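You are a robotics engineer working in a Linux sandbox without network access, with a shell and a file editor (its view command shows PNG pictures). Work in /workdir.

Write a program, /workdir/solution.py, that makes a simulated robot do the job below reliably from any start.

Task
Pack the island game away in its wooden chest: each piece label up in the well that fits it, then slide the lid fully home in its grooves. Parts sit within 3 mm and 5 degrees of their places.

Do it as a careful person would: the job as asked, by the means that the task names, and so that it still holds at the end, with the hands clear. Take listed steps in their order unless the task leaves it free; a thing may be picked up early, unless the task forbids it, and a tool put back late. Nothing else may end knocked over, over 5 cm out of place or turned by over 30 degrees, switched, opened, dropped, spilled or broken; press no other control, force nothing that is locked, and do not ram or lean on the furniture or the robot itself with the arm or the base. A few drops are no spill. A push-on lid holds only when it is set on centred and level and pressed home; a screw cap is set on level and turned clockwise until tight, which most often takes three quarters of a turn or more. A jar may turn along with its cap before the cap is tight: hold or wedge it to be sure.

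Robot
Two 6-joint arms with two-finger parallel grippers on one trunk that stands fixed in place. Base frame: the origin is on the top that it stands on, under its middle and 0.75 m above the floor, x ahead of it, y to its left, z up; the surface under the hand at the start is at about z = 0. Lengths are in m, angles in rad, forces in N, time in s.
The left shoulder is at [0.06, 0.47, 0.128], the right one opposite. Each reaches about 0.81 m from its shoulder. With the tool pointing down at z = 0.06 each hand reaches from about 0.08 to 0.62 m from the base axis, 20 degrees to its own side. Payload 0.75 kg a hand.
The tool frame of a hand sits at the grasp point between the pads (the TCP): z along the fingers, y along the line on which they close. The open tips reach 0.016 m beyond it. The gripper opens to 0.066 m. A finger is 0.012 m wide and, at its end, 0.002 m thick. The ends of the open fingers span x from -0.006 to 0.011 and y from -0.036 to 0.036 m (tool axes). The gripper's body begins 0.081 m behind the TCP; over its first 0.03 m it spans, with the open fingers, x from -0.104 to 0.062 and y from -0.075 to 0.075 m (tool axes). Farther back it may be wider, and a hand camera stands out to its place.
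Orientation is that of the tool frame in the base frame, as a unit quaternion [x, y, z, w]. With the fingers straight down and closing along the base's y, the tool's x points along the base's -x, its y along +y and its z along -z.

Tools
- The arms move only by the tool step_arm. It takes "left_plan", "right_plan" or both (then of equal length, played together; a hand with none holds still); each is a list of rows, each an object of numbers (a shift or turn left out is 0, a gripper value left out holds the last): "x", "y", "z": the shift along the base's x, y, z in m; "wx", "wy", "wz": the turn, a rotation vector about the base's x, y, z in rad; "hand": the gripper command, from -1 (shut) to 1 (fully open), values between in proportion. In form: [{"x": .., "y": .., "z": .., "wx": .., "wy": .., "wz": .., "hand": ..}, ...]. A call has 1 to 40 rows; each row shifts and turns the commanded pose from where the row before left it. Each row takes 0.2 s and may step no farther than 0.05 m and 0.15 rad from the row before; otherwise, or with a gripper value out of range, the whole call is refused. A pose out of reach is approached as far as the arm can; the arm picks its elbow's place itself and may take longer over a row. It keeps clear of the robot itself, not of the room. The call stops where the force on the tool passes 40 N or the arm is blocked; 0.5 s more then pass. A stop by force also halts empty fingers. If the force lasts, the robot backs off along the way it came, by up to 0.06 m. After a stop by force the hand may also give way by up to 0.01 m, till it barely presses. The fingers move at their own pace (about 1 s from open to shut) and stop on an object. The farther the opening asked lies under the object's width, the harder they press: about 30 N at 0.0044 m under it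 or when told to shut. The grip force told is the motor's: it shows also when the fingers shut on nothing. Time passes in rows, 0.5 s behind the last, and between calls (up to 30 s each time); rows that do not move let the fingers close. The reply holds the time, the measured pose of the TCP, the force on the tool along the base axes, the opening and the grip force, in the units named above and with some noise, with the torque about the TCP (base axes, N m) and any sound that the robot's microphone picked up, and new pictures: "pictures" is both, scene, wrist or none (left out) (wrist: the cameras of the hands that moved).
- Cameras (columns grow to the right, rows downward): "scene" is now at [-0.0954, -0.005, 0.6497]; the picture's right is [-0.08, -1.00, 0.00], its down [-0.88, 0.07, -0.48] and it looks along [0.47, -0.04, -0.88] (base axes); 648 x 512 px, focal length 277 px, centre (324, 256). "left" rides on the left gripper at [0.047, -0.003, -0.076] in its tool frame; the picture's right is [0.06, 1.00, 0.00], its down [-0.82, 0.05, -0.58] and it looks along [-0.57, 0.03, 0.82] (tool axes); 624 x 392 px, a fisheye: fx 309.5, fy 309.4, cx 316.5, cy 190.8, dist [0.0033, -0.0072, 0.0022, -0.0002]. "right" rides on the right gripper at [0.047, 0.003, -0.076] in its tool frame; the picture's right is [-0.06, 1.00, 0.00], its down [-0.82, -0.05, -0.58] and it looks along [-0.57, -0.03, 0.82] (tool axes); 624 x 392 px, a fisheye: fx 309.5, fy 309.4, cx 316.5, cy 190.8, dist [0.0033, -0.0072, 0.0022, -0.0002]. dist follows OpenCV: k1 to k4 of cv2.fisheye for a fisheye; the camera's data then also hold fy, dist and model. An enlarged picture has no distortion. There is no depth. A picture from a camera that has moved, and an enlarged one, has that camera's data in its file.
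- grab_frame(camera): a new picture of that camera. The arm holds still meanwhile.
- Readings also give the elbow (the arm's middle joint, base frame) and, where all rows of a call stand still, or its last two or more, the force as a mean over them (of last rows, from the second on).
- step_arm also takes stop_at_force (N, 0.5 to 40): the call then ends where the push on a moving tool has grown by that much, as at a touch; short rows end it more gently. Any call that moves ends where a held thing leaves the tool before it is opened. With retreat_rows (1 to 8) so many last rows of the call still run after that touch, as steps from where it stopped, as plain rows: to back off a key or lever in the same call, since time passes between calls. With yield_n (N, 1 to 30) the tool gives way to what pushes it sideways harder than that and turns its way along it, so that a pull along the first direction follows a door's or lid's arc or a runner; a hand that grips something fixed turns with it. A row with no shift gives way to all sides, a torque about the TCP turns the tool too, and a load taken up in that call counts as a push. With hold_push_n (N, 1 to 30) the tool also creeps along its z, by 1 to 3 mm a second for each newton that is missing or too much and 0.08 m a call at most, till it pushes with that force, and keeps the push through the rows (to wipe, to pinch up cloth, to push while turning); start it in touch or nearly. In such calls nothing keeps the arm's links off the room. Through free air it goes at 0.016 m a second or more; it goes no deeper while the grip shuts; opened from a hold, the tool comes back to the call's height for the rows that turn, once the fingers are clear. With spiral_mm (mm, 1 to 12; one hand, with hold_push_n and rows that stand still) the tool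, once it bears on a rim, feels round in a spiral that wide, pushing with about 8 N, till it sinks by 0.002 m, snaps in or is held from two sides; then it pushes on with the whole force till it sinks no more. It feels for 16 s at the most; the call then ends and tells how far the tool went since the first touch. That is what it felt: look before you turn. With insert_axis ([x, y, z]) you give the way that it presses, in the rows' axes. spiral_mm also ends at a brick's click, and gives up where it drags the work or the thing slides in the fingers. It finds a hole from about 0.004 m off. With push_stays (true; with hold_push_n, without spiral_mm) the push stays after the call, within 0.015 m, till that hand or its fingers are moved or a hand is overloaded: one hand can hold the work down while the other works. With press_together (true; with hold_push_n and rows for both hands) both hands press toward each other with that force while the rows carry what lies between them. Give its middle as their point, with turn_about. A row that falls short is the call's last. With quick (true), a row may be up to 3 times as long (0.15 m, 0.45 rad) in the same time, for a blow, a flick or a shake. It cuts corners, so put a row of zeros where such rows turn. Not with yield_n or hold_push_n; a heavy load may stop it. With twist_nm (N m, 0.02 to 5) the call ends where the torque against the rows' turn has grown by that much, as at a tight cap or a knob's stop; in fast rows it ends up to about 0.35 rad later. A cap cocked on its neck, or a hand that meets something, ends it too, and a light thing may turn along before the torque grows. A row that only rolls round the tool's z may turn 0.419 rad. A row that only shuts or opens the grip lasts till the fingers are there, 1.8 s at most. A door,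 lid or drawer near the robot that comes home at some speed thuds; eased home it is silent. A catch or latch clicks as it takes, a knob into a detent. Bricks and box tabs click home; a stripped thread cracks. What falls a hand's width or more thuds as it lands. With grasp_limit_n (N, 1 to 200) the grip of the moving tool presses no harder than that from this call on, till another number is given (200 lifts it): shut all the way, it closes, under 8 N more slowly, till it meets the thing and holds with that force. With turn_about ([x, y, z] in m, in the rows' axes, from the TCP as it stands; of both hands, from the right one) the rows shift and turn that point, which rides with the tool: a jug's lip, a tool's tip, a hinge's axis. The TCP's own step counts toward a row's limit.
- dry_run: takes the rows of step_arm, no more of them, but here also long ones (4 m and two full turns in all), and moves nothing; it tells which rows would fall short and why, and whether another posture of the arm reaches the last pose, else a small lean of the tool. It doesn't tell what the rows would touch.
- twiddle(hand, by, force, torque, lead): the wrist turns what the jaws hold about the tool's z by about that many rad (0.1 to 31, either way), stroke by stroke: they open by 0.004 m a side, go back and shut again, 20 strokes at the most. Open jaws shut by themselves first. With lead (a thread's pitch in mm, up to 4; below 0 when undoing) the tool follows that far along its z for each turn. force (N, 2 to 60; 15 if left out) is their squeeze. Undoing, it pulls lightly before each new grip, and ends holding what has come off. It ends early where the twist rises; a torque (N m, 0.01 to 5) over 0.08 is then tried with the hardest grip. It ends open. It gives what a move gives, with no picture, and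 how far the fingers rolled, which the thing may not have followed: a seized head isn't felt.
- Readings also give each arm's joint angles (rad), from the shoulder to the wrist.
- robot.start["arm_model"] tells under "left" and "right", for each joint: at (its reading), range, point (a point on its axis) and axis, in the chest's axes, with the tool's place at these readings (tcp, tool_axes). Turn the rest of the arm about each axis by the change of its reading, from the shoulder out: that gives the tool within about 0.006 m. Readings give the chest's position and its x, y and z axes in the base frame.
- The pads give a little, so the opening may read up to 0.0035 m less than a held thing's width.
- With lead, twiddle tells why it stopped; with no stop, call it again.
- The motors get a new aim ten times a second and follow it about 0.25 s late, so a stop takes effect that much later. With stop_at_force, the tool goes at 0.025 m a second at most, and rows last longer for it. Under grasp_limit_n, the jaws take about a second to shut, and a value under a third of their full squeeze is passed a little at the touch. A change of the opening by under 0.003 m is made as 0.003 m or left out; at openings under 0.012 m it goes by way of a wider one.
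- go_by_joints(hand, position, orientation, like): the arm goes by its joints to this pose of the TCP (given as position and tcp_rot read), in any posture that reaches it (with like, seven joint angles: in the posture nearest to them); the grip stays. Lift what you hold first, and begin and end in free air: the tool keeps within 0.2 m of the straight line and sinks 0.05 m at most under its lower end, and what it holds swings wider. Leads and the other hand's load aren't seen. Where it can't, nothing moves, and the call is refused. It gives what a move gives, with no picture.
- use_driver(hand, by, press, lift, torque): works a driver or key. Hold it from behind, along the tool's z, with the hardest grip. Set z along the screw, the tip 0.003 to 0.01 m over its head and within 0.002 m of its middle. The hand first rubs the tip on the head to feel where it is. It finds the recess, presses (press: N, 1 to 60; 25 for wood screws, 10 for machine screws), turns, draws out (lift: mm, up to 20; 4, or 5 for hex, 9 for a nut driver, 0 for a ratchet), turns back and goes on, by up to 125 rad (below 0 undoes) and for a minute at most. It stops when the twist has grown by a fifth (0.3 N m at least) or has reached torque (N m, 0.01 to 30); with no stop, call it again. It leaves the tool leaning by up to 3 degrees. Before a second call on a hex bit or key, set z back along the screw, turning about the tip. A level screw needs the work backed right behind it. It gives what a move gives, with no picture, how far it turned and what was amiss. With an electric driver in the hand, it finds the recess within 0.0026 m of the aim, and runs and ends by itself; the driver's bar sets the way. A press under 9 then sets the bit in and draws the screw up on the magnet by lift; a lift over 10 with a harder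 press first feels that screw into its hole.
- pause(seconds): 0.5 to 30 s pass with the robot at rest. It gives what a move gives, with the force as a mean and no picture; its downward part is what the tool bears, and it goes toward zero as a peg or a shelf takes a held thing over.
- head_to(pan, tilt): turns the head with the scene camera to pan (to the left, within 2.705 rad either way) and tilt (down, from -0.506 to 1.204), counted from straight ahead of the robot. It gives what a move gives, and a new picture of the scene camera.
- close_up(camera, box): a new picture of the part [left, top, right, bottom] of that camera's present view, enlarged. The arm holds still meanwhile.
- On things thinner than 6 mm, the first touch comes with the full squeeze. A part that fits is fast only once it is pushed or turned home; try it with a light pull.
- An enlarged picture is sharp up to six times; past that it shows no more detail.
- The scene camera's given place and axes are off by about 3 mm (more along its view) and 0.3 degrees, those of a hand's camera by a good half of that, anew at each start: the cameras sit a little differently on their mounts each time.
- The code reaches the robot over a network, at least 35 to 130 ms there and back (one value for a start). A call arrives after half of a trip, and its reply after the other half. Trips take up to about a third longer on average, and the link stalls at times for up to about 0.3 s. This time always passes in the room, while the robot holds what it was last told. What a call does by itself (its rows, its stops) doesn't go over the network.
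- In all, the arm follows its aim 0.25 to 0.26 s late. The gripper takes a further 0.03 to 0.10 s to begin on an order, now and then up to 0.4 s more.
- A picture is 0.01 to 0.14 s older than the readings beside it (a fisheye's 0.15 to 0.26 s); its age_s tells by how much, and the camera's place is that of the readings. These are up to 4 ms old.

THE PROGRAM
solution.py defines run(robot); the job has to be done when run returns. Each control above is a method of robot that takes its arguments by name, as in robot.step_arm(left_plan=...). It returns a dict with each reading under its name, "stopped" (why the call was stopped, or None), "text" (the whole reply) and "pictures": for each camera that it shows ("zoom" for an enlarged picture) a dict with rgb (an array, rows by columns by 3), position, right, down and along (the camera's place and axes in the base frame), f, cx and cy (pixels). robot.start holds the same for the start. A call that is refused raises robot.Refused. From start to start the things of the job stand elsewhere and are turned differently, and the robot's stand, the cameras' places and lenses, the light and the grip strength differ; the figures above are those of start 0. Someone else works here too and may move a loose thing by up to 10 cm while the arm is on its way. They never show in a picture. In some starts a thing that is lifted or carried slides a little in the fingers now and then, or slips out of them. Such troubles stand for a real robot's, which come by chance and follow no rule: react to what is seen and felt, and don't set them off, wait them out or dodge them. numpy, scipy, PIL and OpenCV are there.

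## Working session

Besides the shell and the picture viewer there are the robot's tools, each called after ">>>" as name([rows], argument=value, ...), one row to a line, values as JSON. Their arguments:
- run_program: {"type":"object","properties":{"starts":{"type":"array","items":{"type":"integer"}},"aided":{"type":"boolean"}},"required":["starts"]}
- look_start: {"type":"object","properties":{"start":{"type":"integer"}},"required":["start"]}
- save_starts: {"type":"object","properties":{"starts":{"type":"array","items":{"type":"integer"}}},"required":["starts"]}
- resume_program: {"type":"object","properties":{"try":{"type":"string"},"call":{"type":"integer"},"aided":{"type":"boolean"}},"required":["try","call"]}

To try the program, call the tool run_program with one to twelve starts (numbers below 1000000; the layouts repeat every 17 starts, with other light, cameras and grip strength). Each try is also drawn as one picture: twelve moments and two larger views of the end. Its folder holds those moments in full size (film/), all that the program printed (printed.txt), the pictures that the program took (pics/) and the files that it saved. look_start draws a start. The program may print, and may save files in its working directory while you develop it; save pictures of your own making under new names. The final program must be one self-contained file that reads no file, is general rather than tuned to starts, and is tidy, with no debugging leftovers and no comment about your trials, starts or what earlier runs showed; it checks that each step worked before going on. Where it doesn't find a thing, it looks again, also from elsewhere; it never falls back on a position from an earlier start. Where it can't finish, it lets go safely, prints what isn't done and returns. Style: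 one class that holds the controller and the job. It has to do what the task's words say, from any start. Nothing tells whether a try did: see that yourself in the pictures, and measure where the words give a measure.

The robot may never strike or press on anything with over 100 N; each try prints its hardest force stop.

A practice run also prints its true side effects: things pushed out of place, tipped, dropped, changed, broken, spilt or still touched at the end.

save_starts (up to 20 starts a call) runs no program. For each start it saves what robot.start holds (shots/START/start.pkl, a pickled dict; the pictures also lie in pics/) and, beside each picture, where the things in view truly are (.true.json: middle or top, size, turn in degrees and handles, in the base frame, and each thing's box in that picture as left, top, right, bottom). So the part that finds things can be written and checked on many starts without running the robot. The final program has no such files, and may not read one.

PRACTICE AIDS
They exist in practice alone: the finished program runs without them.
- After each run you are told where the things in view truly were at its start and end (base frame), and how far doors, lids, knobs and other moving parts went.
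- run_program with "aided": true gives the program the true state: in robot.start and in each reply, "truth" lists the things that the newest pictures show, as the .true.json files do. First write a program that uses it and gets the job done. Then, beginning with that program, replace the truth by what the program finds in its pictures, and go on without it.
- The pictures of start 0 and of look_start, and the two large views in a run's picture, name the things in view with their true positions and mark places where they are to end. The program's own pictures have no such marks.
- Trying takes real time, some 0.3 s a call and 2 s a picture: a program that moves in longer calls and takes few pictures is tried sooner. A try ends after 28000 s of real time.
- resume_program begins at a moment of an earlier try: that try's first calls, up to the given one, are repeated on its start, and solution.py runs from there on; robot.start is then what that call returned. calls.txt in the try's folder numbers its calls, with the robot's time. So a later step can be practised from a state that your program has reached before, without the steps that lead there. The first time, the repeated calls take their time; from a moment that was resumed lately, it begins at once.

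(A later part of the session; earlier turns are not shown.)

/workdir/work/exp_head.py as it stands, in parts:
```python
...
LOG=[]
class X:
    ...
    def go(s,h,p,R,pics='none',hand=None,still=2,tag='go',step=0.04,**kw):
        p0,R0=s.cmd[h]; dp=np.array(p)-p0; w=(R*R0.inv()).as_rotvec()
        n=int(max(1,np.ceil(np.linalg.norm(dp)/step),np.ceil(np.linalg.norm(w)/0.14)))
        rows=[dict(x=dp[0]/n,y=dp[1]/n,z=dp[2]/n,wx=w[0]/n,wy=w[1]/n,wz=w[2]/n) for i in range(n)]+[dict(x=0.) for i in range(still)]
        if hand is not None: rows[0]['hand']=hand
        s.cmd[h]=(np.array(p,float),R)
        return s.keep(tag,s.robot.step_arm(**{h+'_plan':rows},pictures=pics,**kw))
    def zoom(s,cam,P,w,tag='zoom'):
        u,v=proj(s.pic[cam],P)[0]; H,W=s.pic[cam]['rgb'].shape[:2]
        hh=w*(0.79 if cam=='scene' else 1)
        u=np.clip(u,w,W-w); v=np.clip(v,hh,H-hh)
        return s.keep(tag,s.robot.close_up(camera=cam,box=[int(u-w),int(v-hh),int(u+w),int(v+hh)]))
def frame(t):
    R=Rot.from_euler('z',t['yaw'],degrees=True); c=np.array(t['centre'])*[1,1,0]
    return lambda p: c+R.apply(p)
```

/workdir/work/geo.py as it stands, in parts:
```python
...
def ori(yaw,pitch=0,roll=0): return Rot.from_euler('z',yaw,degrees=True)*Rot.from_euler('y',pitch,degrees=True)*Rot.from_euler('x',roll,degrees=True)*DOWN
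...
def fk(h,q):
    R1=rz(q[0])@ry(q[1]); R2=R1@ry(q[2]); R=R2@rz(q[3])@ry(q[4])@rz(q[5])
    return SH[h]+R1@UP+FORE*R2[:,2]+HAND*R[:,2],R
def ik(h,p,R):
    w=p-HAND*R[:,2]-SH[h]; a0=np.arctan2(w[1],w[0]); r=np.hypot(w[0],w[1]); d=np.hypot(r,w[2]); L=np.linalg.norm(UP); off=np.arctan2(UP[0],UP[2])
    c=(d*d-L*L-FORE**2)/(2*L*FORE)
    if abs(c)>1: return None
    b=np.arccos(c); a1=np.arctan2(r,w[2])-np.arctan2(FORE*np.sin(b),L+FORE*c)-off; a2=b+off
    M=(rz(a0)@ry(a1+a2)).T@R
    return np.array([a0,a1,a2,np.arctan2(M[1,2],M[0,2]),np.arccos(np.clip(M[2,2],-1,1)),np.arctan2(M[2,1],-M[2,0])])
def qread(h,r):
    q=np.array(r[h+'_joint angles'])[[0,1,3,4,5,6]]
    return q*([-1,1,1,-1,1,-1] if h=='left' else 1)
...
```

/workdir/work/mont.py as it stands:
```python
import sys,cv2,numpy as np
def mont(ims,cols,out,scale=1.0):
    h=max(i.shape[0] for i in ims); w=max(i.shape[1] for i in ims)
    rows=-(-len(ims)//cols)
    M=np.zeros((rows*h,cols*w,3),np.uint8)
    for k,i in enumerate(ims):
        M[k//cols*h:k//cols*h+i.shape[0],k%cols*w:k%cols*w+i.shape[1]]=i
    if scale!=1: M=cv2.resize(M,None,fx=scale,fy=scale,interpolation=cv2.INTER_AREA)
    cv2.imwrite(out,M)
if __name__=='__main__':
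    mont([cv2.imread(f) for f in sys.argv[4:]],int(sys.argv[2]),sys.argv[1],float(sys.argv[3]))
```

```bash
cd /workdir/work; cat > fitcmd.py <<'EOF'
import pickle,numpy as np
from geo import *
from scipy.optimize import least_squares
np.set_printoptions(precision=1,suppress=True,linewidth=200)
L=pickle.load(open('../runs/004_start0/log.pkl','rb'))
for h,rng in (('right',range(2,39)),('left',range(39,55))):
    rows=[r for i,(t,r) in enumerate(L) if i in rng and 'left_position' in r]
    def res(x,show=False):
        out=[]
        for a,r in zip(rows,rows[1:]):
            q=qread(h,r); m=q-qread(h,a)
            qc=ik(h,r['cmd'][h][0]+x[3:6]*1e-3,(Rot.from_quat(r['cmd'][h][1])*Rot.from_rotvec(x[:3]*1e-3)).as_matrix())
            e=(qc-q)*1e3
            if show:
                f=lambda v:' '.join('%5d'%x for x in v)
                print(f(m*1e3),'|',f(e))
            out.append((e-x[6:12]*np.sign(m))*(abs(m)>0.03))
        return np.r_[np.ravel(out),x[:6]*0.02]
    s=least_squares(res,np.zeros(12),loss='soft_l1',f_scale=4); print(h,s.x, L[0][1][h+'_tcp_rot']); res(s.x,True)
EOF
python3 fitcmd.py
```

```text
right [-21.4 -10.5   0.6  -0.2   0.    8.8   1.4   9.5   5.8   2.5   3.7   5.1] [-0.001, 1.0, -0.006, -0.004]
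    0    -2     2     0     0     0 |     0   -30    -1    -2    -2     5
 -365   164  -536   909   368 -1840 |    -2     1   -12     0     2    -4
 -250    83   282     0  -366  -259 |     1     9    -8    -2    -4     0
   43     5    14   -27   -33  1610 |     2     0   -14     3     0     3
    9    72  -120   -15    68  1052 |     2    -2   -10    -2   -11     5
 -339  -549   826    40  -252 -2953 |    -2   -26     5     0    -6    -5
 -172   185    86   461  -466  -432 |    -1     9     0     9    -9    -8
  236  -277   396     4  -175   176 |     5   -18    -5    -3    -8     8
  -66    73  -417  -458   578   244 |     0     5    -6    -7    -8     5
   45   517  -375  -222   -82  2897 |    -4    -1   -10     3   -10     6
  147  -336   554     2  -172   190 |     2   -31     6    -1   -12     3
    5   -99  -114    15   219   -33 |    -2   -35    -5     0    -7    -6
 -569   143  -425   189   322 -2190 |     0     2   -16     4     7    -3
 -403  -341   857   110  -817  -490 |    -6   -21     1     7    -4    -8
   41   -26  -312  -103   495   120 |     0   -27     4     3    -3    -1
  556  -275   165    -4    82   627 |     2    -7     3     1    -9     3
    2    64   213     0  -298     1 |     0    21    -1     3   -12    -4
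    0   -56  -198     0   292    -1 |     0   -14   -10     1    -3     3
 1194   310  -326     0     0   -89 |     3     4    -8     2    -6    -3
    0    86   167     1  -264    -7 |     3    -1    14     2   -12    -2
    2   -51  -163     0   254     5 |     0   -30   -12     0     2    -1
-1275  -235   110    -9    84   284 |     4     9   -18     4     4    16
left [-10.2 -10.1  -6.7  -0.1   2.6   2.2  -7.9  15.1   8.3  -0.    4.7  -2.8] [0.0, 1.0, 0.004, -0.003]
   -2    87   170     0  -260     0 |    -6    12     6    24   -11   -25
   -1   -61  -156     0   256    -2 |    -5   -14   -19    23     3   -19
 -473    42   -78    27    20 -1839 |     9    10    -8   -14     4     2
   -2    80   161     0  -252    -5 |    11    16     8   -14    -7     7
    7   -49  -161     0   252     9 |     4   -20    -8   -14     4    -1
 -274  -145   121    -3     0   330 |     5   -18    11    -6     4     5
   -4    48   199     0  -272     0 |     9    23     0    -6     0     2
    0   -52  -179     0   272     0 |     9   -13    -8    -6     4     5
  983   726 -1017   -19   262  1350 |    -8     6   -18    18     7   -10
    0    20   215     0  -246     0 |    -8     0     6    18    -3   -14
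   -4     7  -238     0   255     1 |    -4   -21     4    18    -1   -11
```

```bash
cd /workdir/work; cat > vis0.py <<'EOF'
import numpy as np, cv2
from scipy.spatial.transform import Rotation
from scipy.spatial import ConvexHull
MM=1e-3
def pose(R=np.eye(3),p=(0,0,0)):
    T=np.eye(4); T[:3,:3]=R; T[:3,3]=p; return T
def inv(T): return pose(T[:3,:3].T,-T[:3,:3].T@T[:3,3])
def apply(T,P): return np.asarray(P)@T[:3,:3].T+T[:3,3]
def twist(v): return pose(Rotation.from_rotvec(v[3:]).as_matrix(),v[:3])
def untwist(T): return np.r_[T[:3,3],Rotation.from_matrix(T[:3,:3]).as_rotvec()]
class View:
    def __init__(s,pic):
        s.pic=pic; s.rgb=pic['rgb'].astype(np.float32)
        s.pose=pose(Rotation.from_matrix(np.array([pic['right'],pic['down'],pic['along']]).T).as_matrix(),pic['position'])
        s.fish=pic.get('model')=='fisheye'
    def pixels(s,P):
        c=s.pic; x,y,z=P[...,0],P[...,1],P[...,2]
        if s.fish:
            r=np.hypot(x,y)+1e-9; t=np.arctan2(r,z); k=c['dist']; t2=t*t
            g=t*(1+t2*(k[0]+t2*(k[1]+t2*(k[2]+t2*k[3]))))/r
        else: g=1/np.maximum(z,1e-3)
        return np.stack([c['cx']+c['f']*g*x,c['cy']+c.get('fy',c['f'])*g*y],-1)
    def rays(s,uv):
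        c=s.pic; uv=np.atleast_2d(uv).astype(float); x=(uv[:,0]-c['cx'])/c['f']; y=(uv[:,1]-c['cy'])/c.get('fy',c['f'])
        if s.fish:
            td=np.hypot(x,y); t=td.copy(); k=c['dist']
            for i in range(6): t2=t*t; t=td/(1+t2*(k[0]+t2*(k[1]+t2*(k[2]+t2*k[3]))))
            return np.c_[np.sin(t)*x/td,np.sin(t)*y/td,np.cos(t)]
        d=np.c_[x,y,np.ones(len(x))]; return d/np.linalg.norm(d,axis=1)[:,None]
    def sample(s,uv):
        return cv2.remap(s.rgb,uv[...,0].astype(np.float32),uv[...,1].astype(np.float32),cv2.INTER_CUBIC,borderMode=cv2.BORDER_REPLICATE)
def box(x0,x1,y0,y1,z0,z1):
    return np.array([[1,0,0,-x1],[-1,0,0,x0],[0,1,0,-y1],[0,-1,0,y0],[0,0,1,-z1],[0,0,-1,z0]],float)
def hidden(eye,P,solids,shrink=0.0003):
    out=np.zeros(len(P),bool)
    for H in solids:
        a=H[:,:3]@eye+H[:,3]+shrink; b=(P-eye)@H[:,:3].T
        with np.errstate(divide='ignore',invalid='ignore'): t=-a/b
        t0=np.where(b<0,t,0).max(1); t1=np.where(b>0,t,1).min(1)
        out|=np.maximum(t0,0)<np.minimum(t1,1)
    return out
def measure(view,Tco,P,D,reach,W=None,S=None):
    """strongest colour edge near each point; returns pixel normal, target offset, strength"""
    uv=view.pixels(apply(Tco,P)); t=view.pixels(apply(Tco,P+D*1e-4))-uv; t/=np.linalg.norm(t,axis=1)[:,None]+1e-12
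    n=np.c_[-t[:,1],t[:,0]]
    o=np.arange(-reach-1,reach+1.01,0.5)
    prof=sum(view.sample(uv[:,None]+n[:,None]*o[None,:,None]+k*t[:,None]) for k in (-1.,0,1.))/3
    g=np.linalg.norm(prof[:,2:]-prof[:,:-2],axis=2); o=o[1:-1]
    pk=(g[:,1:-1]>=g[:,2:])&(g[:,1:-1]>g[:,:-2])
    sc=pk*np.sqrt(g[:,1:-1])*np.exp(-0.5*(o[1:-1]/(reach*0.7))**2)
    k=sc.argmax(1)+1; i=np.arange(len(P)); a,b,c=g[i,k-1],g[i,k],g[i,k+1]
    d=o[k]+0.25*(a-c)/np.minimum(a-2*b+c,-1e-6)
    return n,uv+n*d[:,None],b*(sc.max(1)>0)
EOF
cat > calchest.py <<'EOF'
import pickle,sys
from vis0 import *
from scipy.optimize import least_squares
from mont import mont
np.set_printoptions(precision=2,suppress=True,linewidth=200)
A=pickle.load(open('../runs/003_start0/log.pkl','rb')); B=pickle.load(open('../runs/004_start0/log.pkl','rb'))
v=View(A[5][1]['pictures']['zoom'])
# homography guess
px=np.float32([[135,502],[512,457],[1392-1296+12,236],[488,190]]); mm=np.float32([[105,75],[-105,75],[105,-75],[-105,-75]])
Hm=cv2.getPerspectiveTransform(px,mm)
for n,q in dict(map=[(325,369),(480,351),(487,431),(334,450)],ship=[(394,221),(462,214),(472,316),(402,323)],tide=[(321,226),(363,222),(375,337),(332,342)],pawn=[(218,253),(295,245),(304,321),(229,329)],coin=[(138,299),(198,299),(168,266),(168,332)],dice=[(145,425),(231,425),(188,383),(188,467)],timer=[(256,418),(302,418),(279,395),(279,441)]).items():
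    w=cv2.perspectiveTransform(np.float32([q]),Hm)[0]; print(n,w.mean(0),w.max(0)-w.min(0))
EOF
python3 calchest.py
```

```text
map [-49.86  36.23] [85.93 45.85]
ship [-70.79 -35.28] [38.69 57.83]
tide [-23.75 -33.59] [23.83 65.13]
pawn [ 23.74 -36.48] [43.48 43.45]
coin [ 75.62 -36.1 ] [32.89 36.61]
dice [71.54 35.42] [47.32 46.96]
timer [21.11 37.59] [25.29 25.71]
```

```bash
cd /workdir/work; cat > calchest.py <<'EOF'
import pickle,sys
from vis0 import *
from scipy.optimize import least_squares
from mont import mont
np.set_printoptions(precision=2,suppress=True,linewidth=200)
A=pickle.load(open('../runs/003_start0/log.pkl','rb')); B=pickle.load(open('../runs/004_start0/log.pkl','rb'))
par=dict(map=[-50,36,87,47],ship=[-71,-35,39,57],tide=[-24,-34,24,65],pawn=[24,-36,43,43],coin=[75,-36,37],dice=[71,36,49],timer=[21,37,27],ins=[20.],floor=[7.],inner=[105,75.],sill=[53.],lip=[75.,105.])
def seg(a,b,n):
    a,b=np.array(a,float),np.array(b,float); t=(np.arange(n)+.5)/n*0.9+0.05
    return a+t[:,None]*(b-a),np.tile((b-a)/np.linalg.norm(b-a),(n,1))
def rect(cx,cy,sx,sy,z,n):
    c=[(cx-sx/2,cy-sy/2,z),(cx+sx/2,cy-sy/2,z),(cx+sx/2,cy+sy/2,z),(cx-sx/2,cy+sy/2,z)]
    return [seg(c[i],c[(i+1)%4],n) for i in range(4)]
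def circ(cx,cy,d,z,n):
    a=np.arange(n)*2*np.pi/n
    return [(np.c_[cx+d/2*np.cos(a),cy+d/2*np.sin(a),a*0+z],np.c_[-np.sin(a),np.cos(a),a*0])]
def model(p):
    E=[]
    for k in ('map','ship','tide','pawn'): E+=[(k,e) for e in rect(*p[k],p['ins'][0],8)]
    for k in ('coin','dice','timer'): E+=[(k,e) for e in circ(*p[k],p['ins'][0],24)]
    for k in ('map','ship','tide','pawn'): E+=[('fl'+k,e) for e in rect(*p[k],p['floor'][0],6)]
    E+=[('inner',e) for e in rect(0,0,2*p['inner'][0],2*p['inner'][1],p['ins'][0],20)]
    E+=[('foot',e) for e in rect(0,0,226,166,0,16)]
    for s in (1,-1):
        E+=[('top',seg((-113,83*s,64),(113,83*s,64),24)),('lip',seg((-105,p['lip'][0]*s,64),(113,p['lip'][0]*s,64),24))]
    E+=[('top',seg((-113,-83,64),(-113,83,64),16)),('lip',seg((-p['lip'][1],-75,64),(-p['lip'][1],75,64),16))]
    E+=[('sill',seg((x,-75,p['sill'][0]),(x,75,p['sill'][0]),16)) for x in (113,p['inner'][0])]
    return np.vstack([e[0] for k,e in E])*MM,np.vstack([e[1] for k,e in E]),np.concatenate([[k]*len(e[0]) for k,e in E])
def solids(p):
    s=[box(-113,113,75,83,0,64),box(-113,113,-83,-75,0,64),box(-113,-105,-83,83,0,64),box(105,113,-83,83,0,p['sill'][0])]
    return [b*[1,1,1,MM] for b in s]
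def visible(v,T,P,K,p):
    eye=inv(T)[:3,3]; ok=~hidden(eye,P,solids(p)); uv=v.pixels(apply(T,P)); h,w=v.rgb.shape[:2]
    ok&=(uv>6).all(1)&(uv[:,0]<w-6)&(uv[:,1]<h-6)&(apply(T,P)[:,2]>0.01)
    for k in ('map','ship','tide','pawn'):
        m=K=='fl'+k; t=(p['ins'][0]*MM-P[m,2])/(eye[2]-P[m,2]); X=(P[m]+(eye-P[m])*t[:,None])/MM
        ok[m]&=(abs(X[:,0]-p[k][0])<p[k][2]/2-1.5)&(abs(X[:,1]-p[k][1])<p[k][3]/2-1.5)
    if v.fingers is not None:
        u=np.clip(uv,0,[w-1,h-1]).astype(int); ok&=~v.fingers[u[:,1],u[:,0]]
    return ok
fm=np.zeros((392,624),np.uint8)
cv2.fillPoly(fm,[np.array([[0,190],[220,122],[228,152],[168,392],[0,392]]),np.array([[624,160],[410,110],[407,142],[478,392],[624,392]])],1)
fish=View(A[4][1]['pictures']['right'])
def mk(pic,wrist,ref=None):
    v=View(pic); v.fingers=None
    if wrist:
        h,w=v.rgb.shape[:2]
        if v.fish: v.fingers=fm>0
        else:
            ref=View(ref); g=np.stack(np.meshgrid(np.arange(w),np.arange(h)),-1).reshape(-1,2)
            u=ref.pixels(v.rays(g)@(inv(ref.pose)@v.pose)[:3,:3].T); u=np.clip(u,0,[623,391]).astype(int)
            v.fingers=fm[u[:,1],u[:,0]].reshape(h,w)>0
    return v
TC=pose(Rotation.from_euler('z',-91,degrees=True).as_matrix(),[0.325,-0.043,0])
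V=[mk(A[1][1]['pictures']['zoom'],False)]
for Lg,i in ((A,5),(A,8),(A,10),(B,9),(B,11),(B,13)): V.append(mk(Lg[i][1]['pictures']['zoom'],True,Lg[i-1][1]['pictures']['right']))
for Lg,i in ((A,4),(A,6),(A,7),(A,9),(B,8),(B,10),(B,12)): V.append(mk(Lg[i][1]['pictures']['right'],True))
def coarse(v,T,P,D,K):
    ok=visible(v,T,P,K,par)&np.isin(K,['map','ship','tide','pawn','coin','dice','timer','inner'])
    P,D=P[ok],D[ok]; N=np.cross(D,[0,0,1.])*np.where(K[ok]=='inner',-1,1)[:,None]
    g=cv2.GaussianBlur(np.log(v.rgb.mean(2)+10),(0,0),v.pic['f']*0.006)
    best=(-9,None); Pa,Pb=apply(T,P+N*.002),apply(T,P-N*.002); h,w=g.shape
    for rz in np.arange(-6,7,2):
      a=np.arange(-7,7.1,0.5); rv=np.radians(np.stack(np.meshgrid(a,a,[rz]),-1).reshape(-1,3)); R=Rotation.from_rotvec(rv).as_matrix()
      val=[]
      for Q in (Pa,Pb):
        u=np.clip(v.pixels(np.einsum('kij,nj->kni',R,Q)),0,[w-1,h-1]).astype(int); val.append(g[u[...,1],u[...,0]])
      s=np.clip(val[0]-val[1],-.3,.3).mean(1)
      if s.max()>best[0]: best=(s.max(),R[s.argmax()])
    return pose(best[1])@T
P,D,K=model(par)
Ts=[coarse(v,inv(v.pose)@TC,P,D,K) for v in V]
keys=list(par); pack=lambda p:np.concatenate([p[k] for k in keys]).astype(float)
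def unpack(x):
    o={};i=0
    for k in keys: o[k]=list(x[i:i+len(par[k])]); i+=len(par[k])
    return o
for it,(reach,free) in enumerate([(10,0),(8,0),(7,1),(6,1),(5,1),(4,1),(3,1),(2,1),(2,1)]):
    P,D,K=model(par); obs=[]
    for v,T in zip(V,Ts):
        ok=visible(v,T,P,K,par); n,tg,st=measure(v,T,P[ok],D[ok],reach*(1 if v.fish else 1.5)); m=st>4
        obs.append((np.nonzero(ok)[0][m],n[m],tg[m]))
    x0=pack(par); n0=len(x0)
    def res(x):
        P=model(unpack(x[:n0]))[0]
        return np.concatenate([((v.pixels(apply(T@twist(x[n0+6*j:n0+6*j+6]*1e-3),P[i]))-tg)*n).sum(1)*(0.5 if v.fish else 1) for j,(v,T,(i,n,tg)) in enumerate(zip(V,Ts,obs))]+[(x[:n0]-x0)*(0.05 if free else 100)])
    s=least_squares(res,np.r_[x0,np.zeros(6*len(V))],loss='cauchy',f_scale=reach/6,max_nfev=8)
    par=unpack(s.x[:n0]); Ts=[T@twist(s.x[n0+6*j:n0+6*j+6]*1e-3) for j,T in enumerate(Ts)]
print(np.median(abs(s.fun)))
for k in par: print(k,np.array(par[k]))
ims=[]; P,D,K=model(par)
for v,T in zip(V,Ts):
    true=TC@inv(T); e=inv(true)@v.pose
    print('pos',(true[:3,3]-v.pose[:3,3])*1e3,'rot',np.degrees(Rotation.from_matrix(true[:3,:3]@v.pose[:3,:3].T).as_rotvec()))
    im=v.pic['rgb'][:,:,::-1].copy(); ok=visible(v,T,P,K,par)
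    for u in v.pixels(apply(T,P[ok])): cv2.circle(im,(int(round(u[0])),int(round(u[1]))),1,(0,255,0),-1)
    ims.append(im)
mont([ims[i] for i in (0,1,3,5)],2,'a.png')
pickle.dump((par,Ts),open('chest.pkl','wb'))
EOF
time python3 calchest.py
```

```text
0.08514179042847178
map [-49.97  37.04  85.63  45.6 ]
ship [-72.02 -33.11  37.57  55.69]
tide [-25.94 -31.09  22.54  63.63]
pawn [ 21.2  -34.09  41.59  41.6 ]
coin [ 73.26 -34.1   35.49]
dice [70.21 35.99 47.41]
timer [20.18 38.04 25.45]
ins [19.77]
floor [6.18]
inner [105.49  74.93]
sill [52.57]
lip [ 75.01 105.12]
pos [-1.53 -1.17  5.4 ] rot [-0.02  0.37 -0.02]
pos [-2.1   1.52  3.75] rot [ 2.34  1.43 -4.75]
pos [-9.85  1.42 -2.16] rot [ 4.03 -0.02 -5.97]
pos [-5.92 -1.67  1.36] rot [ 2.51  0.64 -7.43]
pos [-8.3   0.48 -1.19] rot [ 4.37  1.25 -4.63]
pos [-3.89  4.31  3.62] rot [ 4.17  1.45 -4.63]
pos [0.18 0.98 5.69] rot [ 4.26  1.67 -4.42]
pos [-2.27  1.86  3.53] rot [ 2.35  1.25 -4.74]
pos [-3.55  4.82  3.83] rot [ 4.1   1.33 -5.13]
pos [-9.94  1.64 -2.18] rot [ 4.14  0.04 -5.94]
pos [-5.68 -1.58  1.45] rot [ 2.56  0.69 -7.31]
pos [-8.28  0.06 -1.06] rot [ 4.53  1.31 -4.57]
pos [-3.63  4.62  3.68] rot [ 4.16  1.41 -4.61]
pos [-0.32  1.1   5.75] rot [ 4.21  1.48 -4.28]
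real	0m16.682s
user	0m25.256s
sys	0m0.308s
```

View /workdir/work/a.png

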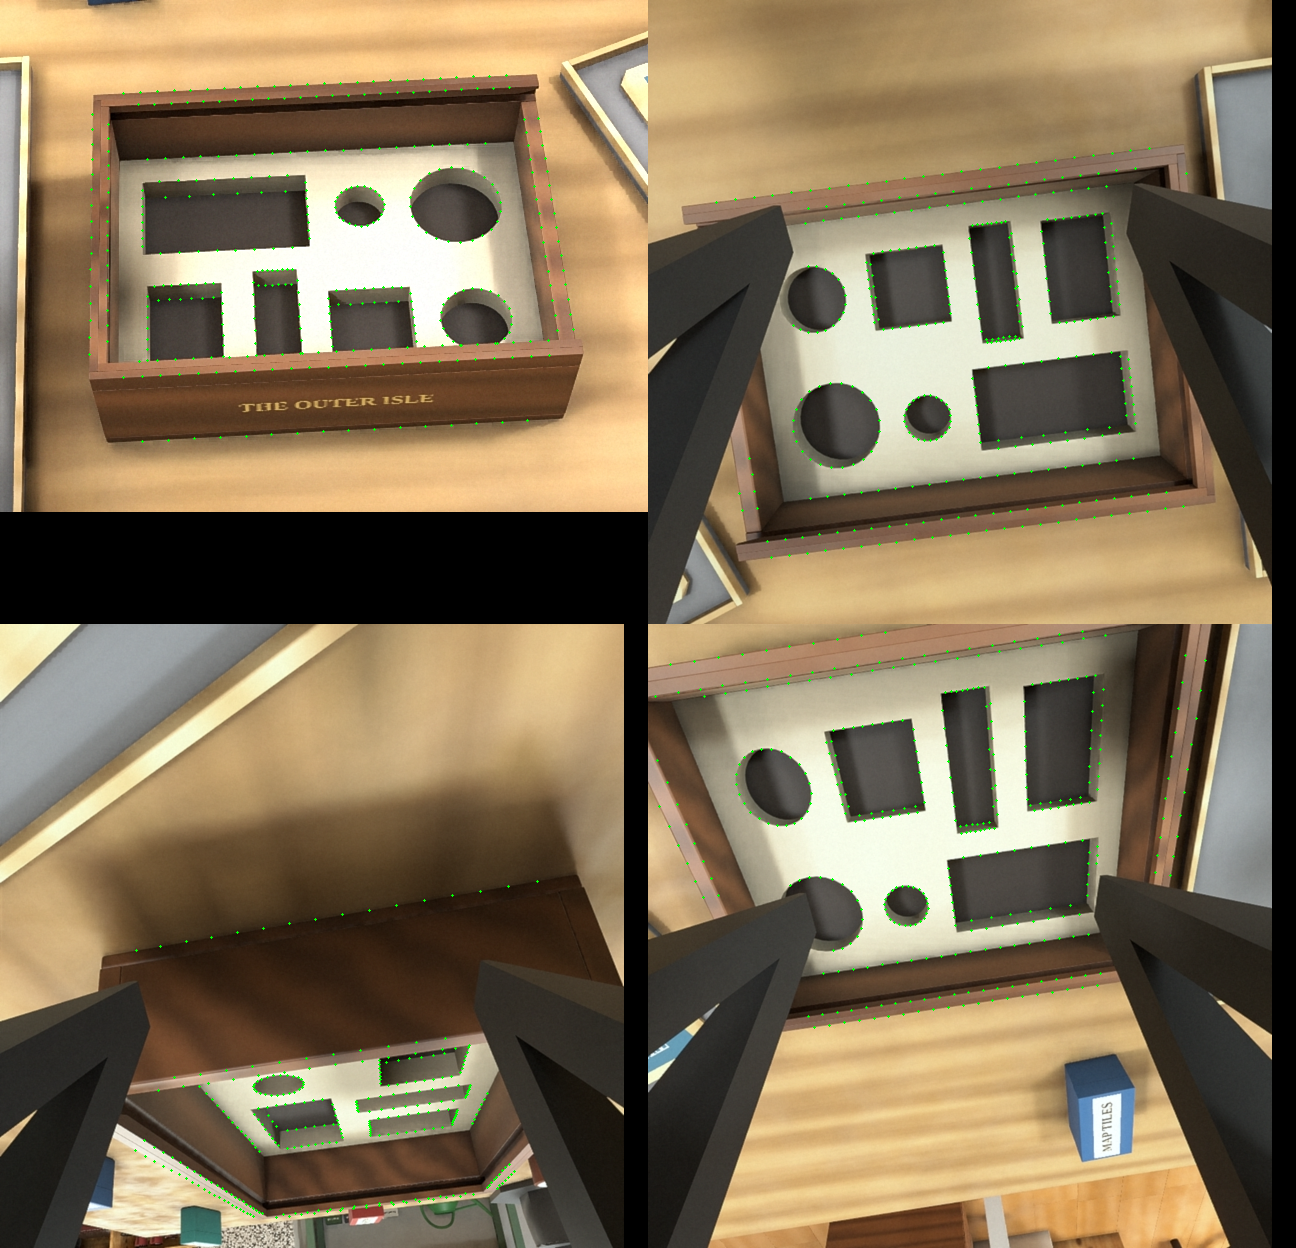

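```bash
cd /workdir; cat > work/exp3.py <<'EOF'
def run(robot):
    x=X(robot); T={t['name']:t for t in robot.start['truth']}
    def upd():
        for t in x.r.get('truth',[]): T[t['name']]=t
        return frame(T['wooden game chest'])
    try:
        x.go('left',[0.3,0.4,0.25],ori(0))
        p=np.array([0.26,-0.10,0.3])
        x.go('right',p,ori(0,44),'both'); x.zoom('scene',p+[0.02,0,0.02],54,'finger front')
        for g in (0.4,-0.3,-1):
            x.go('right',p,ori(0,44),'both',hand=g,still=6)
        x.zoom('scene',p+[0.02,0,0.02],54,'finger front shut')
        R=ori(0,44)*Rot.from_euler('z',-90,degrees=True)
        x.go('right',p,R,'scene',still=3); x.zoom('scene',p+[0.02,0,0.02],54,'finger side')
        C=upd()
        x.go('right',C([0.2,0,0.17]),ori(90,0),'both',hand=1.0); C=upd()
        x.go('right',C([0.145,0,0.12]),ori(90,-25),'both',still=10); C=upd()
        for sy in (1,-1):
            x.go('right',C([0.135,sy*0.05,0.085]),ori(90,-25),'wrist'); C=upd(); x.zoom('right',C([0.113,sy*0.07,0.056]),90,'mouth')
        x.go('right',C([0.0,0,0.15]),ori(0,0))
        x.go('right',C([0.10,0.05,0.085]),ori(0,-25),'wrist'); C=upd(); x.zoom('right',C([0.11,0.075,0.056]),70,'mouth')
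        x.go('right',C([0.0,0,0.16]),ori(0,0))
        # single joint steps
        h='right'; p,R=C([0.03,0,0.13]),ori(20,0)
        x.go(h,p,R,'wrist',tag='joint0')
        q=ik(h,p,R.as_matrix())
        for j,st in enumerate((0.003,0.008,0.006,0.004,0.004,0.004)):
            for n,k in enumerate([1]*7+[-1]*11+[1]*4):
                q[j]+=k*st; p,R=fk(h,q)
                x.go(h,p,Rot.from_matrix(R),'wrist' if n in (2,6,9,12,17,21) else 'none',still=1,tag='joint %d'%j)
    finally:
        pickle.dump(LOG,open('log.pkl','wb'))
EOF
cat work/geo.py work/exp_head.py work/exp3.py > solution.py
```

```text
(no output)
```

>>> run_program(starts=[1], aided=true)

```text
start 1: the program ran to its end; ended at 162 s after 152 calls; force stops 0; side effects: none; picture: runs/005_start1/film.png
truly, at the start (base frame, m): wooden game chest middle [0.305, -0.04, 0.032], turned -90.0 degrees; map tile box middle [0.329, 0.165, 0.025], turned 137.0 degrees; dice cup middle [0.12, 0.215, 0.022], turned 171.0 degrees; sand timer middle [0.296, -0.279, 0.027], turned 3.0 degrees; ship box middle [0.574, 0.335, 0.018], turned 139.0 degrees; tide card box middle [0.415, 0.206, 0.027], turned 144.0 degrees; pawn box middle [0.529, 0.101, 0.017], turned 22.0 degrees; coin tin middle [0.18, -0.106, 0.016], turned 76.0 degrees; sliding lid middle [0.422, -0.307, 0.017], turned -91.0 degrees; parts tray middle [0.34, 0.245, 0.006], turned -90.0 degrees; parts tray middle [0.374, -0.306, 0.006], turned -91.0 degrees
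truly, at the end (base frame, m): wooden game chest middle [0.34, -0.032, 0.032], turned -91.0 degrees; map tile box middle [0.329, 0.165, 0.025], turned 137.0 degrees; dice cup middle [0.12, 0.215, 0.022], turned 171.0 degrees; sand timer middle [0.296, -0.279, 0.027], turned 3.0 degrees; ship box middle [0.574, 0.335, 0.018], turned 139.0 degrees; tide card box middle [0.415, 0.206, 0.027], turned 144.0 degrees; pawn box middle [0.529, 0.101, 0.017], turned 22.0 degrees; coin tin middle [0.18, -0.106, 0.016], turned 76.0 degrees; sliding lid middle [0.422, -0.307, 0.017], turned -91.0 degrees; parts tray middle [0.374, -0.306, 0.006], turned -91.0 degrees; parts tray middle [0.34, 0.245, 0.006], turned -90.0 degrees
```

```bash
cd /workdir/work; cat > an3.py <<'EOF'
import pickle,numpy as np
from geo import *
from mont import mont
L=pickle.load(open('../runs/005_start1/log.pkl','rb'))
Z=[r['pictures']['zoom']['rgb'][:,:,::-1] for t,r in L if 'zoom' in r.get('pictures',{})]
mont(Z,3,'a.png',0.9)
last=None
for i,(t,r) in enumerate(L):
    c=[x['centre'] for x in r.get('truth',[]) if 'chest' in x['name']]
    if c and c!=last: print(i,r.get('t'),c,r.get('right_position')); last=c
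    if i<9 and 'right_finger_gap' in r: print(i,r['right_finger_gap'],r['right_gripper_force'])
h='right'
i0=[i for i,(t,r) in enumerate(L) if t=='joint0'][0]
for j in range(6):
    rows=[r for t,r in L if t=='joint %d'%j]; q0=qread(h,L[i0+22*j][1])
    print(j,' '.join('%4d'%round((qread(h,r)[j]-q0[j])*1e3) for r in rows),' others',np.round((qread(h,rows[-1])-q0)*1e3))
EOF
python3 an3.py
```

```text
0 0.0 [[0.305, -0.04, 0.032]] [0.3375, -0.1089, 0.2564]
0 0.066 0.1
1 0.066 0.0
2 0.066 0.1
4 0.046 0.0
5 0.0232 0.0
6 0.0 15.8
8 0.0 14.8
11 19.7 [[0.335, -0.044, 0.032]] [0.3335, -0.1905, 0.1081]
16 26.4 [[0.338, -0.031, 0.032]] [0.3652, -0.0508, 0.1323]
17 28.2 [[0.34, -0.032, 0.032]] [0.4117, -0.1493, 0.0551]
0   -1   -1    2    4    9   11   11   11   11    9    7    4    2    0   -3   -7   -8  -12  -12  -12  -10   -7  others [ -7. -10.   0.   4.  -2.  -5.]
1    0    0    0    0   10   19   26   26   26   26   26   26   19   14    3   -6  -14  -16  -18  -18  -18  -18  others [  2. -18.   4.   1.  -2.   3.]
2    2    2   10   16   21   22   28   26   26   19   16   10    5    0   -2   -7  -14  -16  -16  -16  -14   -5  others [ 0.  2. -5.  2.  2. -2.]
3    0    2    2   11   16   16   21   21   21   19   16   12   11    7   -3   -3   -5  -14  -16  -12  -12   -7  others [ 0.  0.  3. -7.  2.  2.]
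4    1    1   14   14   15   15   29   29   29   21   21   21    1    1   -2   -2   -7  -12  -14  -14   -6   -6  others [ 0.  0.  0.  5. -6. -5.]
5    5    5    5   19   19   24   24   24   24   24   24   24    3    3    3   -2  -14  -14  -14  -14   -4   -4  others [ 0.  2.  0.  0.  4. -4.]
```

View /workdir/work/a.png

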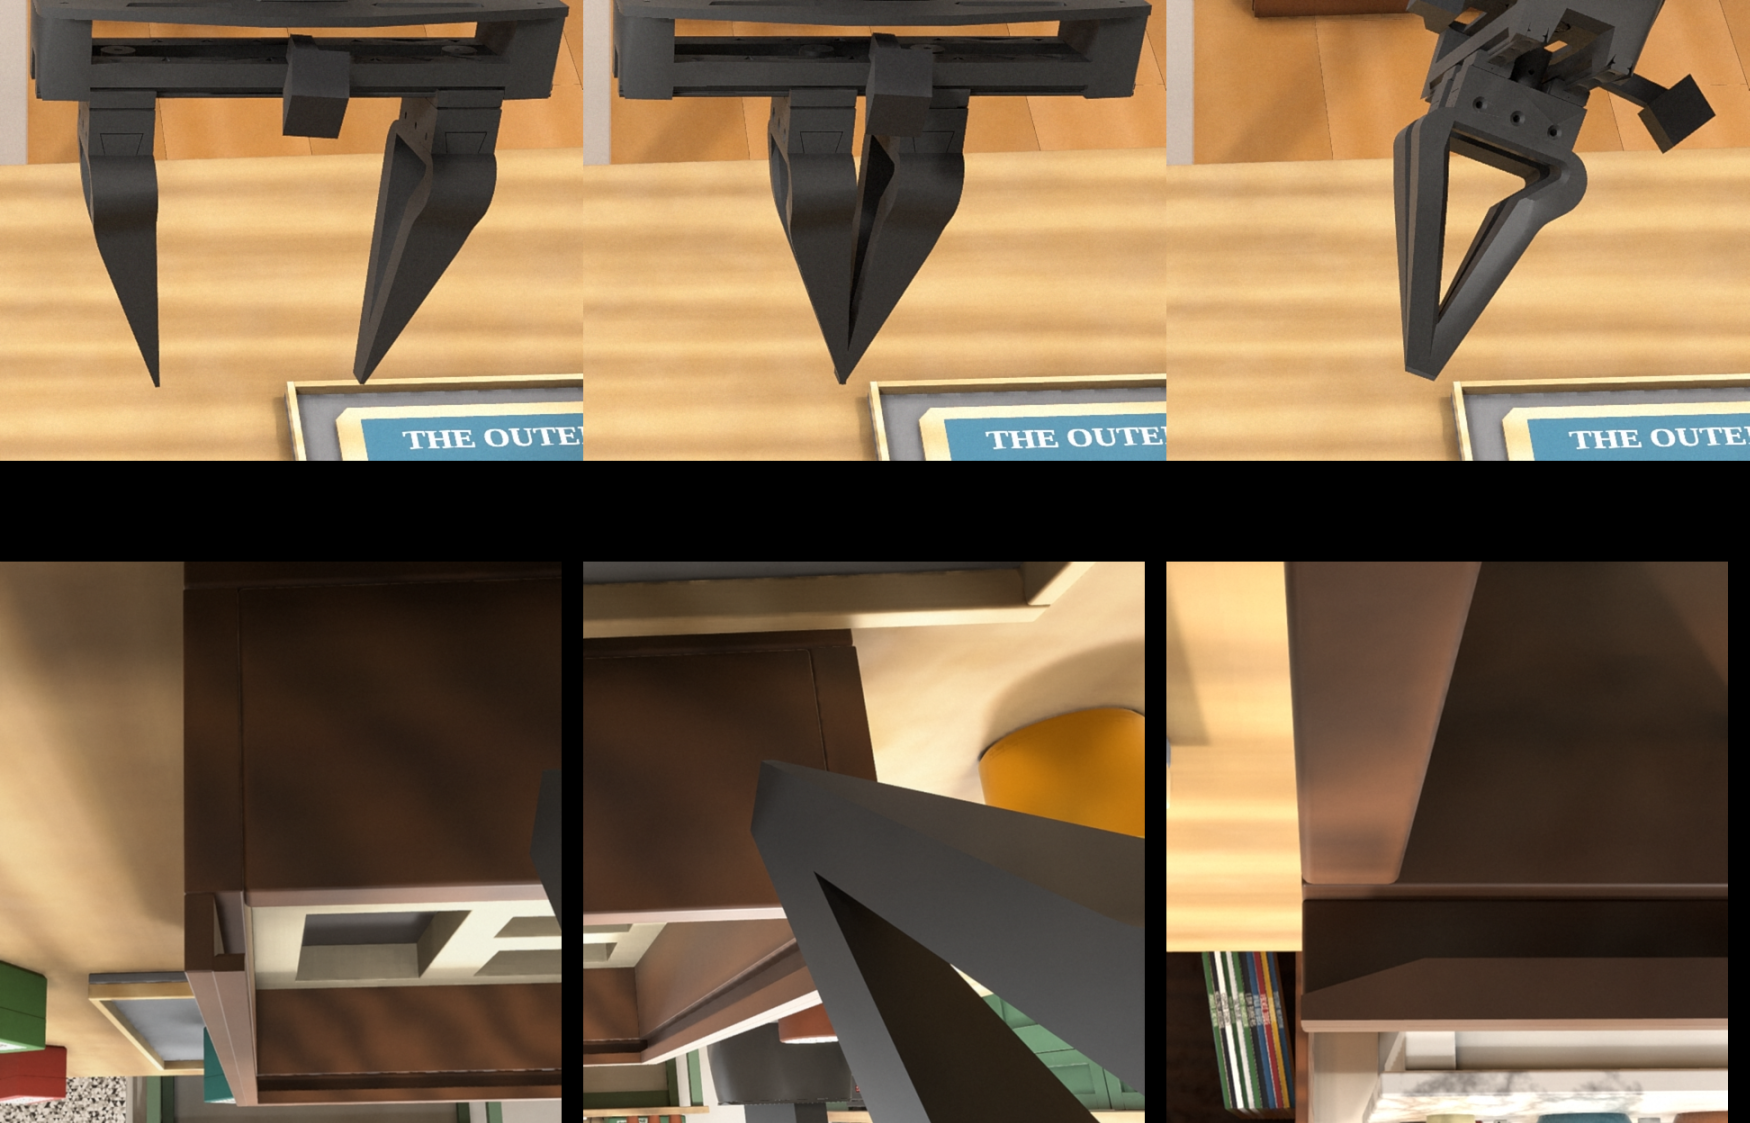

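```bash
cd /workdir/work; cat > chest0.py <<'EOF'
import pickle
from vis0 import *
src=open('calchest.py').read()
exec(src[src.index('def seg'):src.index('fish=View')])
exec(src[src.index('def coarse'):src.index('P,D,K=model(par)\nTs')])
par=dict(map=[-50,37,85.6,45.6],ship=[-72,-33,37.6,55.6],tide=[-26,-31,22.6,63.6],pawn=[21,-34,41.6,41.6],coin=[73,-34,35.6],dice=[70,36,47.6],timer=[20,38,25.6],ins=[20.],floor=[6.],inner=[105.3,75.],sill=[52.7],lip=[75.,105.])
P,D,K=model(par)
def fit(pic,T0=None,TC=None):
    v=View(pic); v.fingers=fm>0
    T=coarse(v,inv(v.pose)@TC,P,D,K) if T0 is None else T0
    for reach in (8,6,4,3,2,2):
        ok=visible(v,T,P,K,par); n,tg,st=measure(v,T,P[ok],D[ok],reach); m=st>4; Q=P[ok][m]; n=n[m]; tg=tg[m]
        for k in range(3):
            f=lambda x:((v.pixels(apply(T@twist(x),Q))-tg)*n).sum(1)
            r=f(np.zeros(6)); J=np.array([(f(e*1e-5)-r)/1e-5 for e in np.eye(6)]).T; w=1/(1+(r/(reach/6))**2)
            T=T@twist(-np.linalg.solve(J.T@(J*w[:,None]),J.T@(w*r)))
    return T,np.median(abs(r))
EOF
cat > an4.py <<'EOF'
from chest0 import *
from geo import fk,ik,qread,Rot,jac
np.set_printoptions(precision=1,suppress=True,linewidth=200)
L=pickle.load(open('../runs/005_start1/log.pkl','rb'))
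for i,(t,r) in enumerate(L[:20]):
    if 'right_position' in r: print(i,(r['right_position']-r['cmd']['right'][0])*1e3,[l for l in r['text'].split('\n') if 'reach' in l or 'row' in l])
TC=pose(Rotation.from_euler('z',-91,degrees=True).as_matrix(),[0.34,-0.032,0]); h='right'; T=None; q0=None
for t,r in L:
    if t.startswith('joint') and r['pictures']:
        pic=r['pictures'][h]; T,e=fit(pic,None,TC); q=qread(h,r); p,R=fk(h,q)
        if q0 is None: mount=inv(pose(R,p))@View(pic).pose
        H=TC@inv(T)@inv(mount); qt=ik(h,H[:3,3],H[:3,:3]); qc=ik(h,r['cmd'][h][0],Rot.from_quat(r['cmd'][h][1]).as_matrix())
        if q0 is None: q0=q; qt0=qt; qc0=qc; print('offset',np.degrees(qt-q),(H[:3,3]-p)*1e3)
        f=lambda v:' '.join('%5.1f'%x for x in v)
        print(t,'%.2f'%e,'cmd',f((qc-qc0)*1e3),'|read',f((q-q0)*1e3),'|true',f((qt-qt0)*1e3))
EOF
python3 an4.py
```

```text
0 [0. 0. 0.] []
1 [ 0.1 -0.1 -0.3] []
2 [ 31.1  -5.4 -14.9] ['right hand out of reach, approached as far as the arm can: row 4 (row 4: joint 5 at its end (1 is at the shoulder); short by 0.008 m and 0.07 rad)']
4 [ 31.2  -5.3 -14.7] []
5 [ 31.3  -5.2 -14.7] []
6 [ 31.4  -5.2 -14.6] []
8 [ 31.1  -4.3 -13.9] []
10 [ 29.7  -4.5 -20.8] []
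11 [ 28.5  -5.5 -11.9] []
12 [ 25.8  -5.8 -14.3] []
14 [ 29.4  -6.2 -22.2] []
16 [ 30.2  -6.8 -17.7] []
17 [ 26.7  -5.3 -29.9] []
19 [ 30.1  -7.6 -17.9] []
offset [ 1.3 -0.   1.1 -2.1 -2.7  0.3] [-2.8  7.5 -3.1]
joint0 0.15 cmd   0.0   0.0   0.0   0.0   0.0   0.0 |read   0.0   0.0   0.0   0.0   0.0   0.0 |true   0.0   0.0   0.0   0.0   0.0   0.0
joint 0 0.16 cmd   9.0   0.0   0.0   0.0   0.0  -0.0 |read   2.0  -2.0   2.0   0.0  -4.0   0.0 |true   2.0  -1.7   1.2   1.9  -2.4  -1.8
joint 0 0.13 cmd  21.0   0.0   0.0  -0.0   0.0   0.0 |read  11.0  -3.0   4.0   9.0  -2.0  -9.0 |true  12.2  -3.6   2.6   8.4   0.1  -8.7
joint 0 0.15 cmd  12.0   0.0   0.0  -0.0   0.0   0.0 |read   9.0  -5.0   4.0   7.0   1.0 -11.0 |true   9.7  -6.1   4.0   7.6   0.3 -10.4
joint 0 0.17 cmd   3.0   0.0   0.0  -0.0   0.0   0.0 |read   2.0  -7.0   2.0   5.0   3.0  -9.0 |true   2.2  -8.4   5.1   5.8  -1.1  -9.0
joint 0 0.12 cmd -12.0  -0.0   0.0  -0.0   0.0   0.0 |read -12.0  -9.0   0.0   0.0   3.0  -4.0 |true -10.9  -9.3   1.6  -0.6   2.7  -2.8
joint 0 0.15 cmd   0.0  -0.0   0.0   0.0   0.0  -0.0 |read  -7.0 -10.0   0.0   4.0  -2.0  -5.0 |true  -7.4 -10.8   1.3   4.2  -2.0  -6.2
joint 1 0.14 cmd   0.0  24.0   0.0  -0.0   0.0   0.0 |read  -5.0 -10.0   0.0   5.0   3.0  -4.0 |true  -5.3 -10.6   1.2   4.9   2.7  -3.9
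joint 1 0.14 cmd   0.0  56.0   0.0   0.0   0.0   0.0 |read  -5.0  16.0   0.0   5.0   0.0  -2.0 |true  -5.3  15.5   1.1   5.7  -0.2  -2.8
joint 1 0.17 cmd   0.0  32.0   0.0  -0.0   0.0   0.0 |read  -5.0  16.0   0.0   5.0   1.0  -9.0 |true  -5.9  15.9   0.4   7.4   1.1 -10.3
joint 1 0.16 cmd   0.0   8.0   0.0  -0.0  -0.0   0.0 |read  -5.0   9.0   0.0   5.0  -2.0  -5.0 |true  -5.8   8.9   0.0   7.1  -1.1  -7.1
joint 1 0.14 cmd   0.0 -32.0   0.0  -0.0   0.0   0.0 |read  -5.0 -26.0   2.0   4.0   0.0  -2.0 |true  -4.3 -27.7   2.6   1.8   0.5  -1.5
joint 1 0.15 cmd   0.0  -0.0   0.0   0.0   0.0  -0.0 |read  -5.0 -28.0   4.0   5.0  -4.0  -2.0 |true  -4.9 -29.4   4.5   3.9  -3.7  -3.2
joint 2 0.14 cmd   0.0   0.0  18.0   0.0   0.0   0.0 |read  -5.0 -28.0  14.0   5.0   0.0  -2.0 |true  -4.2 -29.0  13.9   4.6  -1.3  -1.6
joint 2 0.16 cmd   0.0   0.0  42.0   0.0   0.0  -0.0 |read  -5.0 -28.0  32.0   5.0  10.0  -4.0 |true  -4.4 -29.6  33.2   7.2   8.3  -4.3
joint 2 0.15 cmd   0.0   0.0  24.0   0.0  -0.0   0.0 |read  -5.0 -28.0  23.0   4.0   8.0  -4.0 |true  -4.0 -29.2  26.0   3.8   6.0  -3.0
joint 2 0.14 cmd   0.0  -0.0   6.0  -0.0   0.0   0.0 |read  -5.0 -26.0   9.0   4.0   8.0  -4.0 |true  -3.7 -27.8  10.0   3.8   8.1  -3.2
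joint 2 0.15 cmd   0.0   0.0 -24.0   0.0   0.0   0.0 |read  -5.0 -26.0 -12.0   5.0   1.0  -4.0 |true  -3.6 -27.4 -11.2   4.7   1.8  -3.0
joint 2 0.14 cmd   0.0  -0.0   0.0   0.0   0.0  -0.0 |read  -5.0 -26.0  -1.0   7.0  -2.0  -4.0 |true  -4.2 -26.9  -1.8   7.3  -1.9  -4.4
joint 3 0.16 cmd   0.0  -0.0   0.0  12.0   0.0   0.0 |read  -5.0 -26.0   0.0   9.0  -2.0  -4.0 |true  -4.3 -28.0   1.6   8.8  -3.9  -4.5
joint 3 0.15 cmd   0.0  -0.0   0.0  28.0   0.0  -0.0 |read  -5.0 -26.0   0.0  28.0   3.0  -5.0 |true  -3.6 -27.8   1.4  27.1   0.9  -6.1
joint 3 0.14 cmd   0.0   0.0   0.0  16.0   0.0   0.0 |read  -5.0 -26.0   0.0  26.0   1.0 -11.0 |true  -3.3 -27.0   0.4  26.4   1.6 -10.8
joint 3 0.15 cmd   0.0  -0.0   0.0   4.0   0.0   0.0 |read  -5.0 -26.0   0.0  18.0   1.0 -11.0 |true  -3.9 -27.9   2.3  16.6  -0.6 -10.9
joint 3 0.16 cmd   0.0   0.0   0.0 -16.0   0.0   0.0 |read  -5.0 -26.0   2.0  -7.0   1.0  -9.0 |true  -5.5 -28.4   5.4  -3.6  -0.7 -11.4
joint 3 0.15 cmd   0.0  -0.0   0.0   0.0   0.0  -0.0 |read  -5.0 -26.0   2.0   0.0   0.0  -2.0 |true  -4.3 -26.9   2.4  -1.2   0.4  -2.5
joint 4 0.14 cmd   0.0  -0.0   0.0   0.0  12.0   0.0 |read  -5.0 -26.0   2.0   0.0  14.0  -2.0 |true  -3.5 -27.2   3.1  -0.5  13.3  -1.1
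joint 4 0.16 cmd   0.0   0.0   0.0   0.0  28.0   0.0 |read  -5.0 -26.0   4.0   7.0  29.0 -11.0 |true  -3.2 -27.9   4.6   5.6  27.6 -10.6
joint 4 0.15 cmd   0.0   0.0   0.0   0.0  16.0   0.0 |read  -5.0 -26.0   2.0   9.0  21.0 -11.0 |true  -3.7 -28.4   4.6   9.2  18.4 -12.0
joint 4 0.17 cmd   0.0   0.0   0.0   0.0   4.0   0.0 |read  -5.0 -26.0   2.0   5.0   1.0  -7.0 |true  -3.6 -28.1   3.6   4.6   1.8  -6.6
joint 4 0.13 cmd   0.0  -0.0   0.0   0.0 -16.0   0.0 |read  -5.0 -26.0   2.0   5.0 -12.0  -7.0 |true  -3.5 -27.1   2.4   3.6 -13.7  -6.2
joint 4 0.15 cmd   0.0  -0.0   0.0   0.0   0.0  -0.0 |read  -5.0 -26.0   2.0   5.0  -6.0  -7.0 |true  -3.8 -28.1   5.1   3.5  -8.7  -5.9
joint 5 0.13 cmd   0.0  -0.0   0.0   0.0   0.0  12.0 |read  -5.0 -26.0   2.0   5.0  -4.0  -2.0 |true  -4.1 -26.1   1.5   5.0  -2.0  -3.0
joint 5 0.16 cmd   0.0   0.0   0.0   0.0   0.0  28.0 |read  -5.0 -26.0   0.0  -2.0   7.0  17.0 |true  -3.7 -27.0   1.5  -1.0   5.2  17.2
joint 5 0.17 cmd   0.0   0.0   0.0   0.0   0.0  16.0 |read  -3.0 -26.0  -1.0  -2.0   5.0  17.0 |true  -3.7 -26.3  -0.6  -1.9   5.6  15.9
joint 5 0.14 cmd   0.0   0.0   0.0   0.0   0.0   4.0 |read  -3.0 -24.0   0.0   5.0   5.0  -4.0 |true  -3.5 -27.0   1.7   4.8   3.4  -4.2
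joint 5 0.14 cmd   0.0   0.0   0.0   0.0   0.0 -16.0 |read  -5.0 -24.0   0.0  11.0  -4.0 -21.0 |true  -4.3 -27.0   3.5   8.7  -5.1 -19.7
joint 5 0.13 cmd   0.0  -0.0   0.0   0.0   0.0  -0.0 |read  -5.0 -24.0   2.0   5.0  -2.0 -11.0 |true  -4.2 -25.8   1.3   3.3  -1.8  -9.1
```

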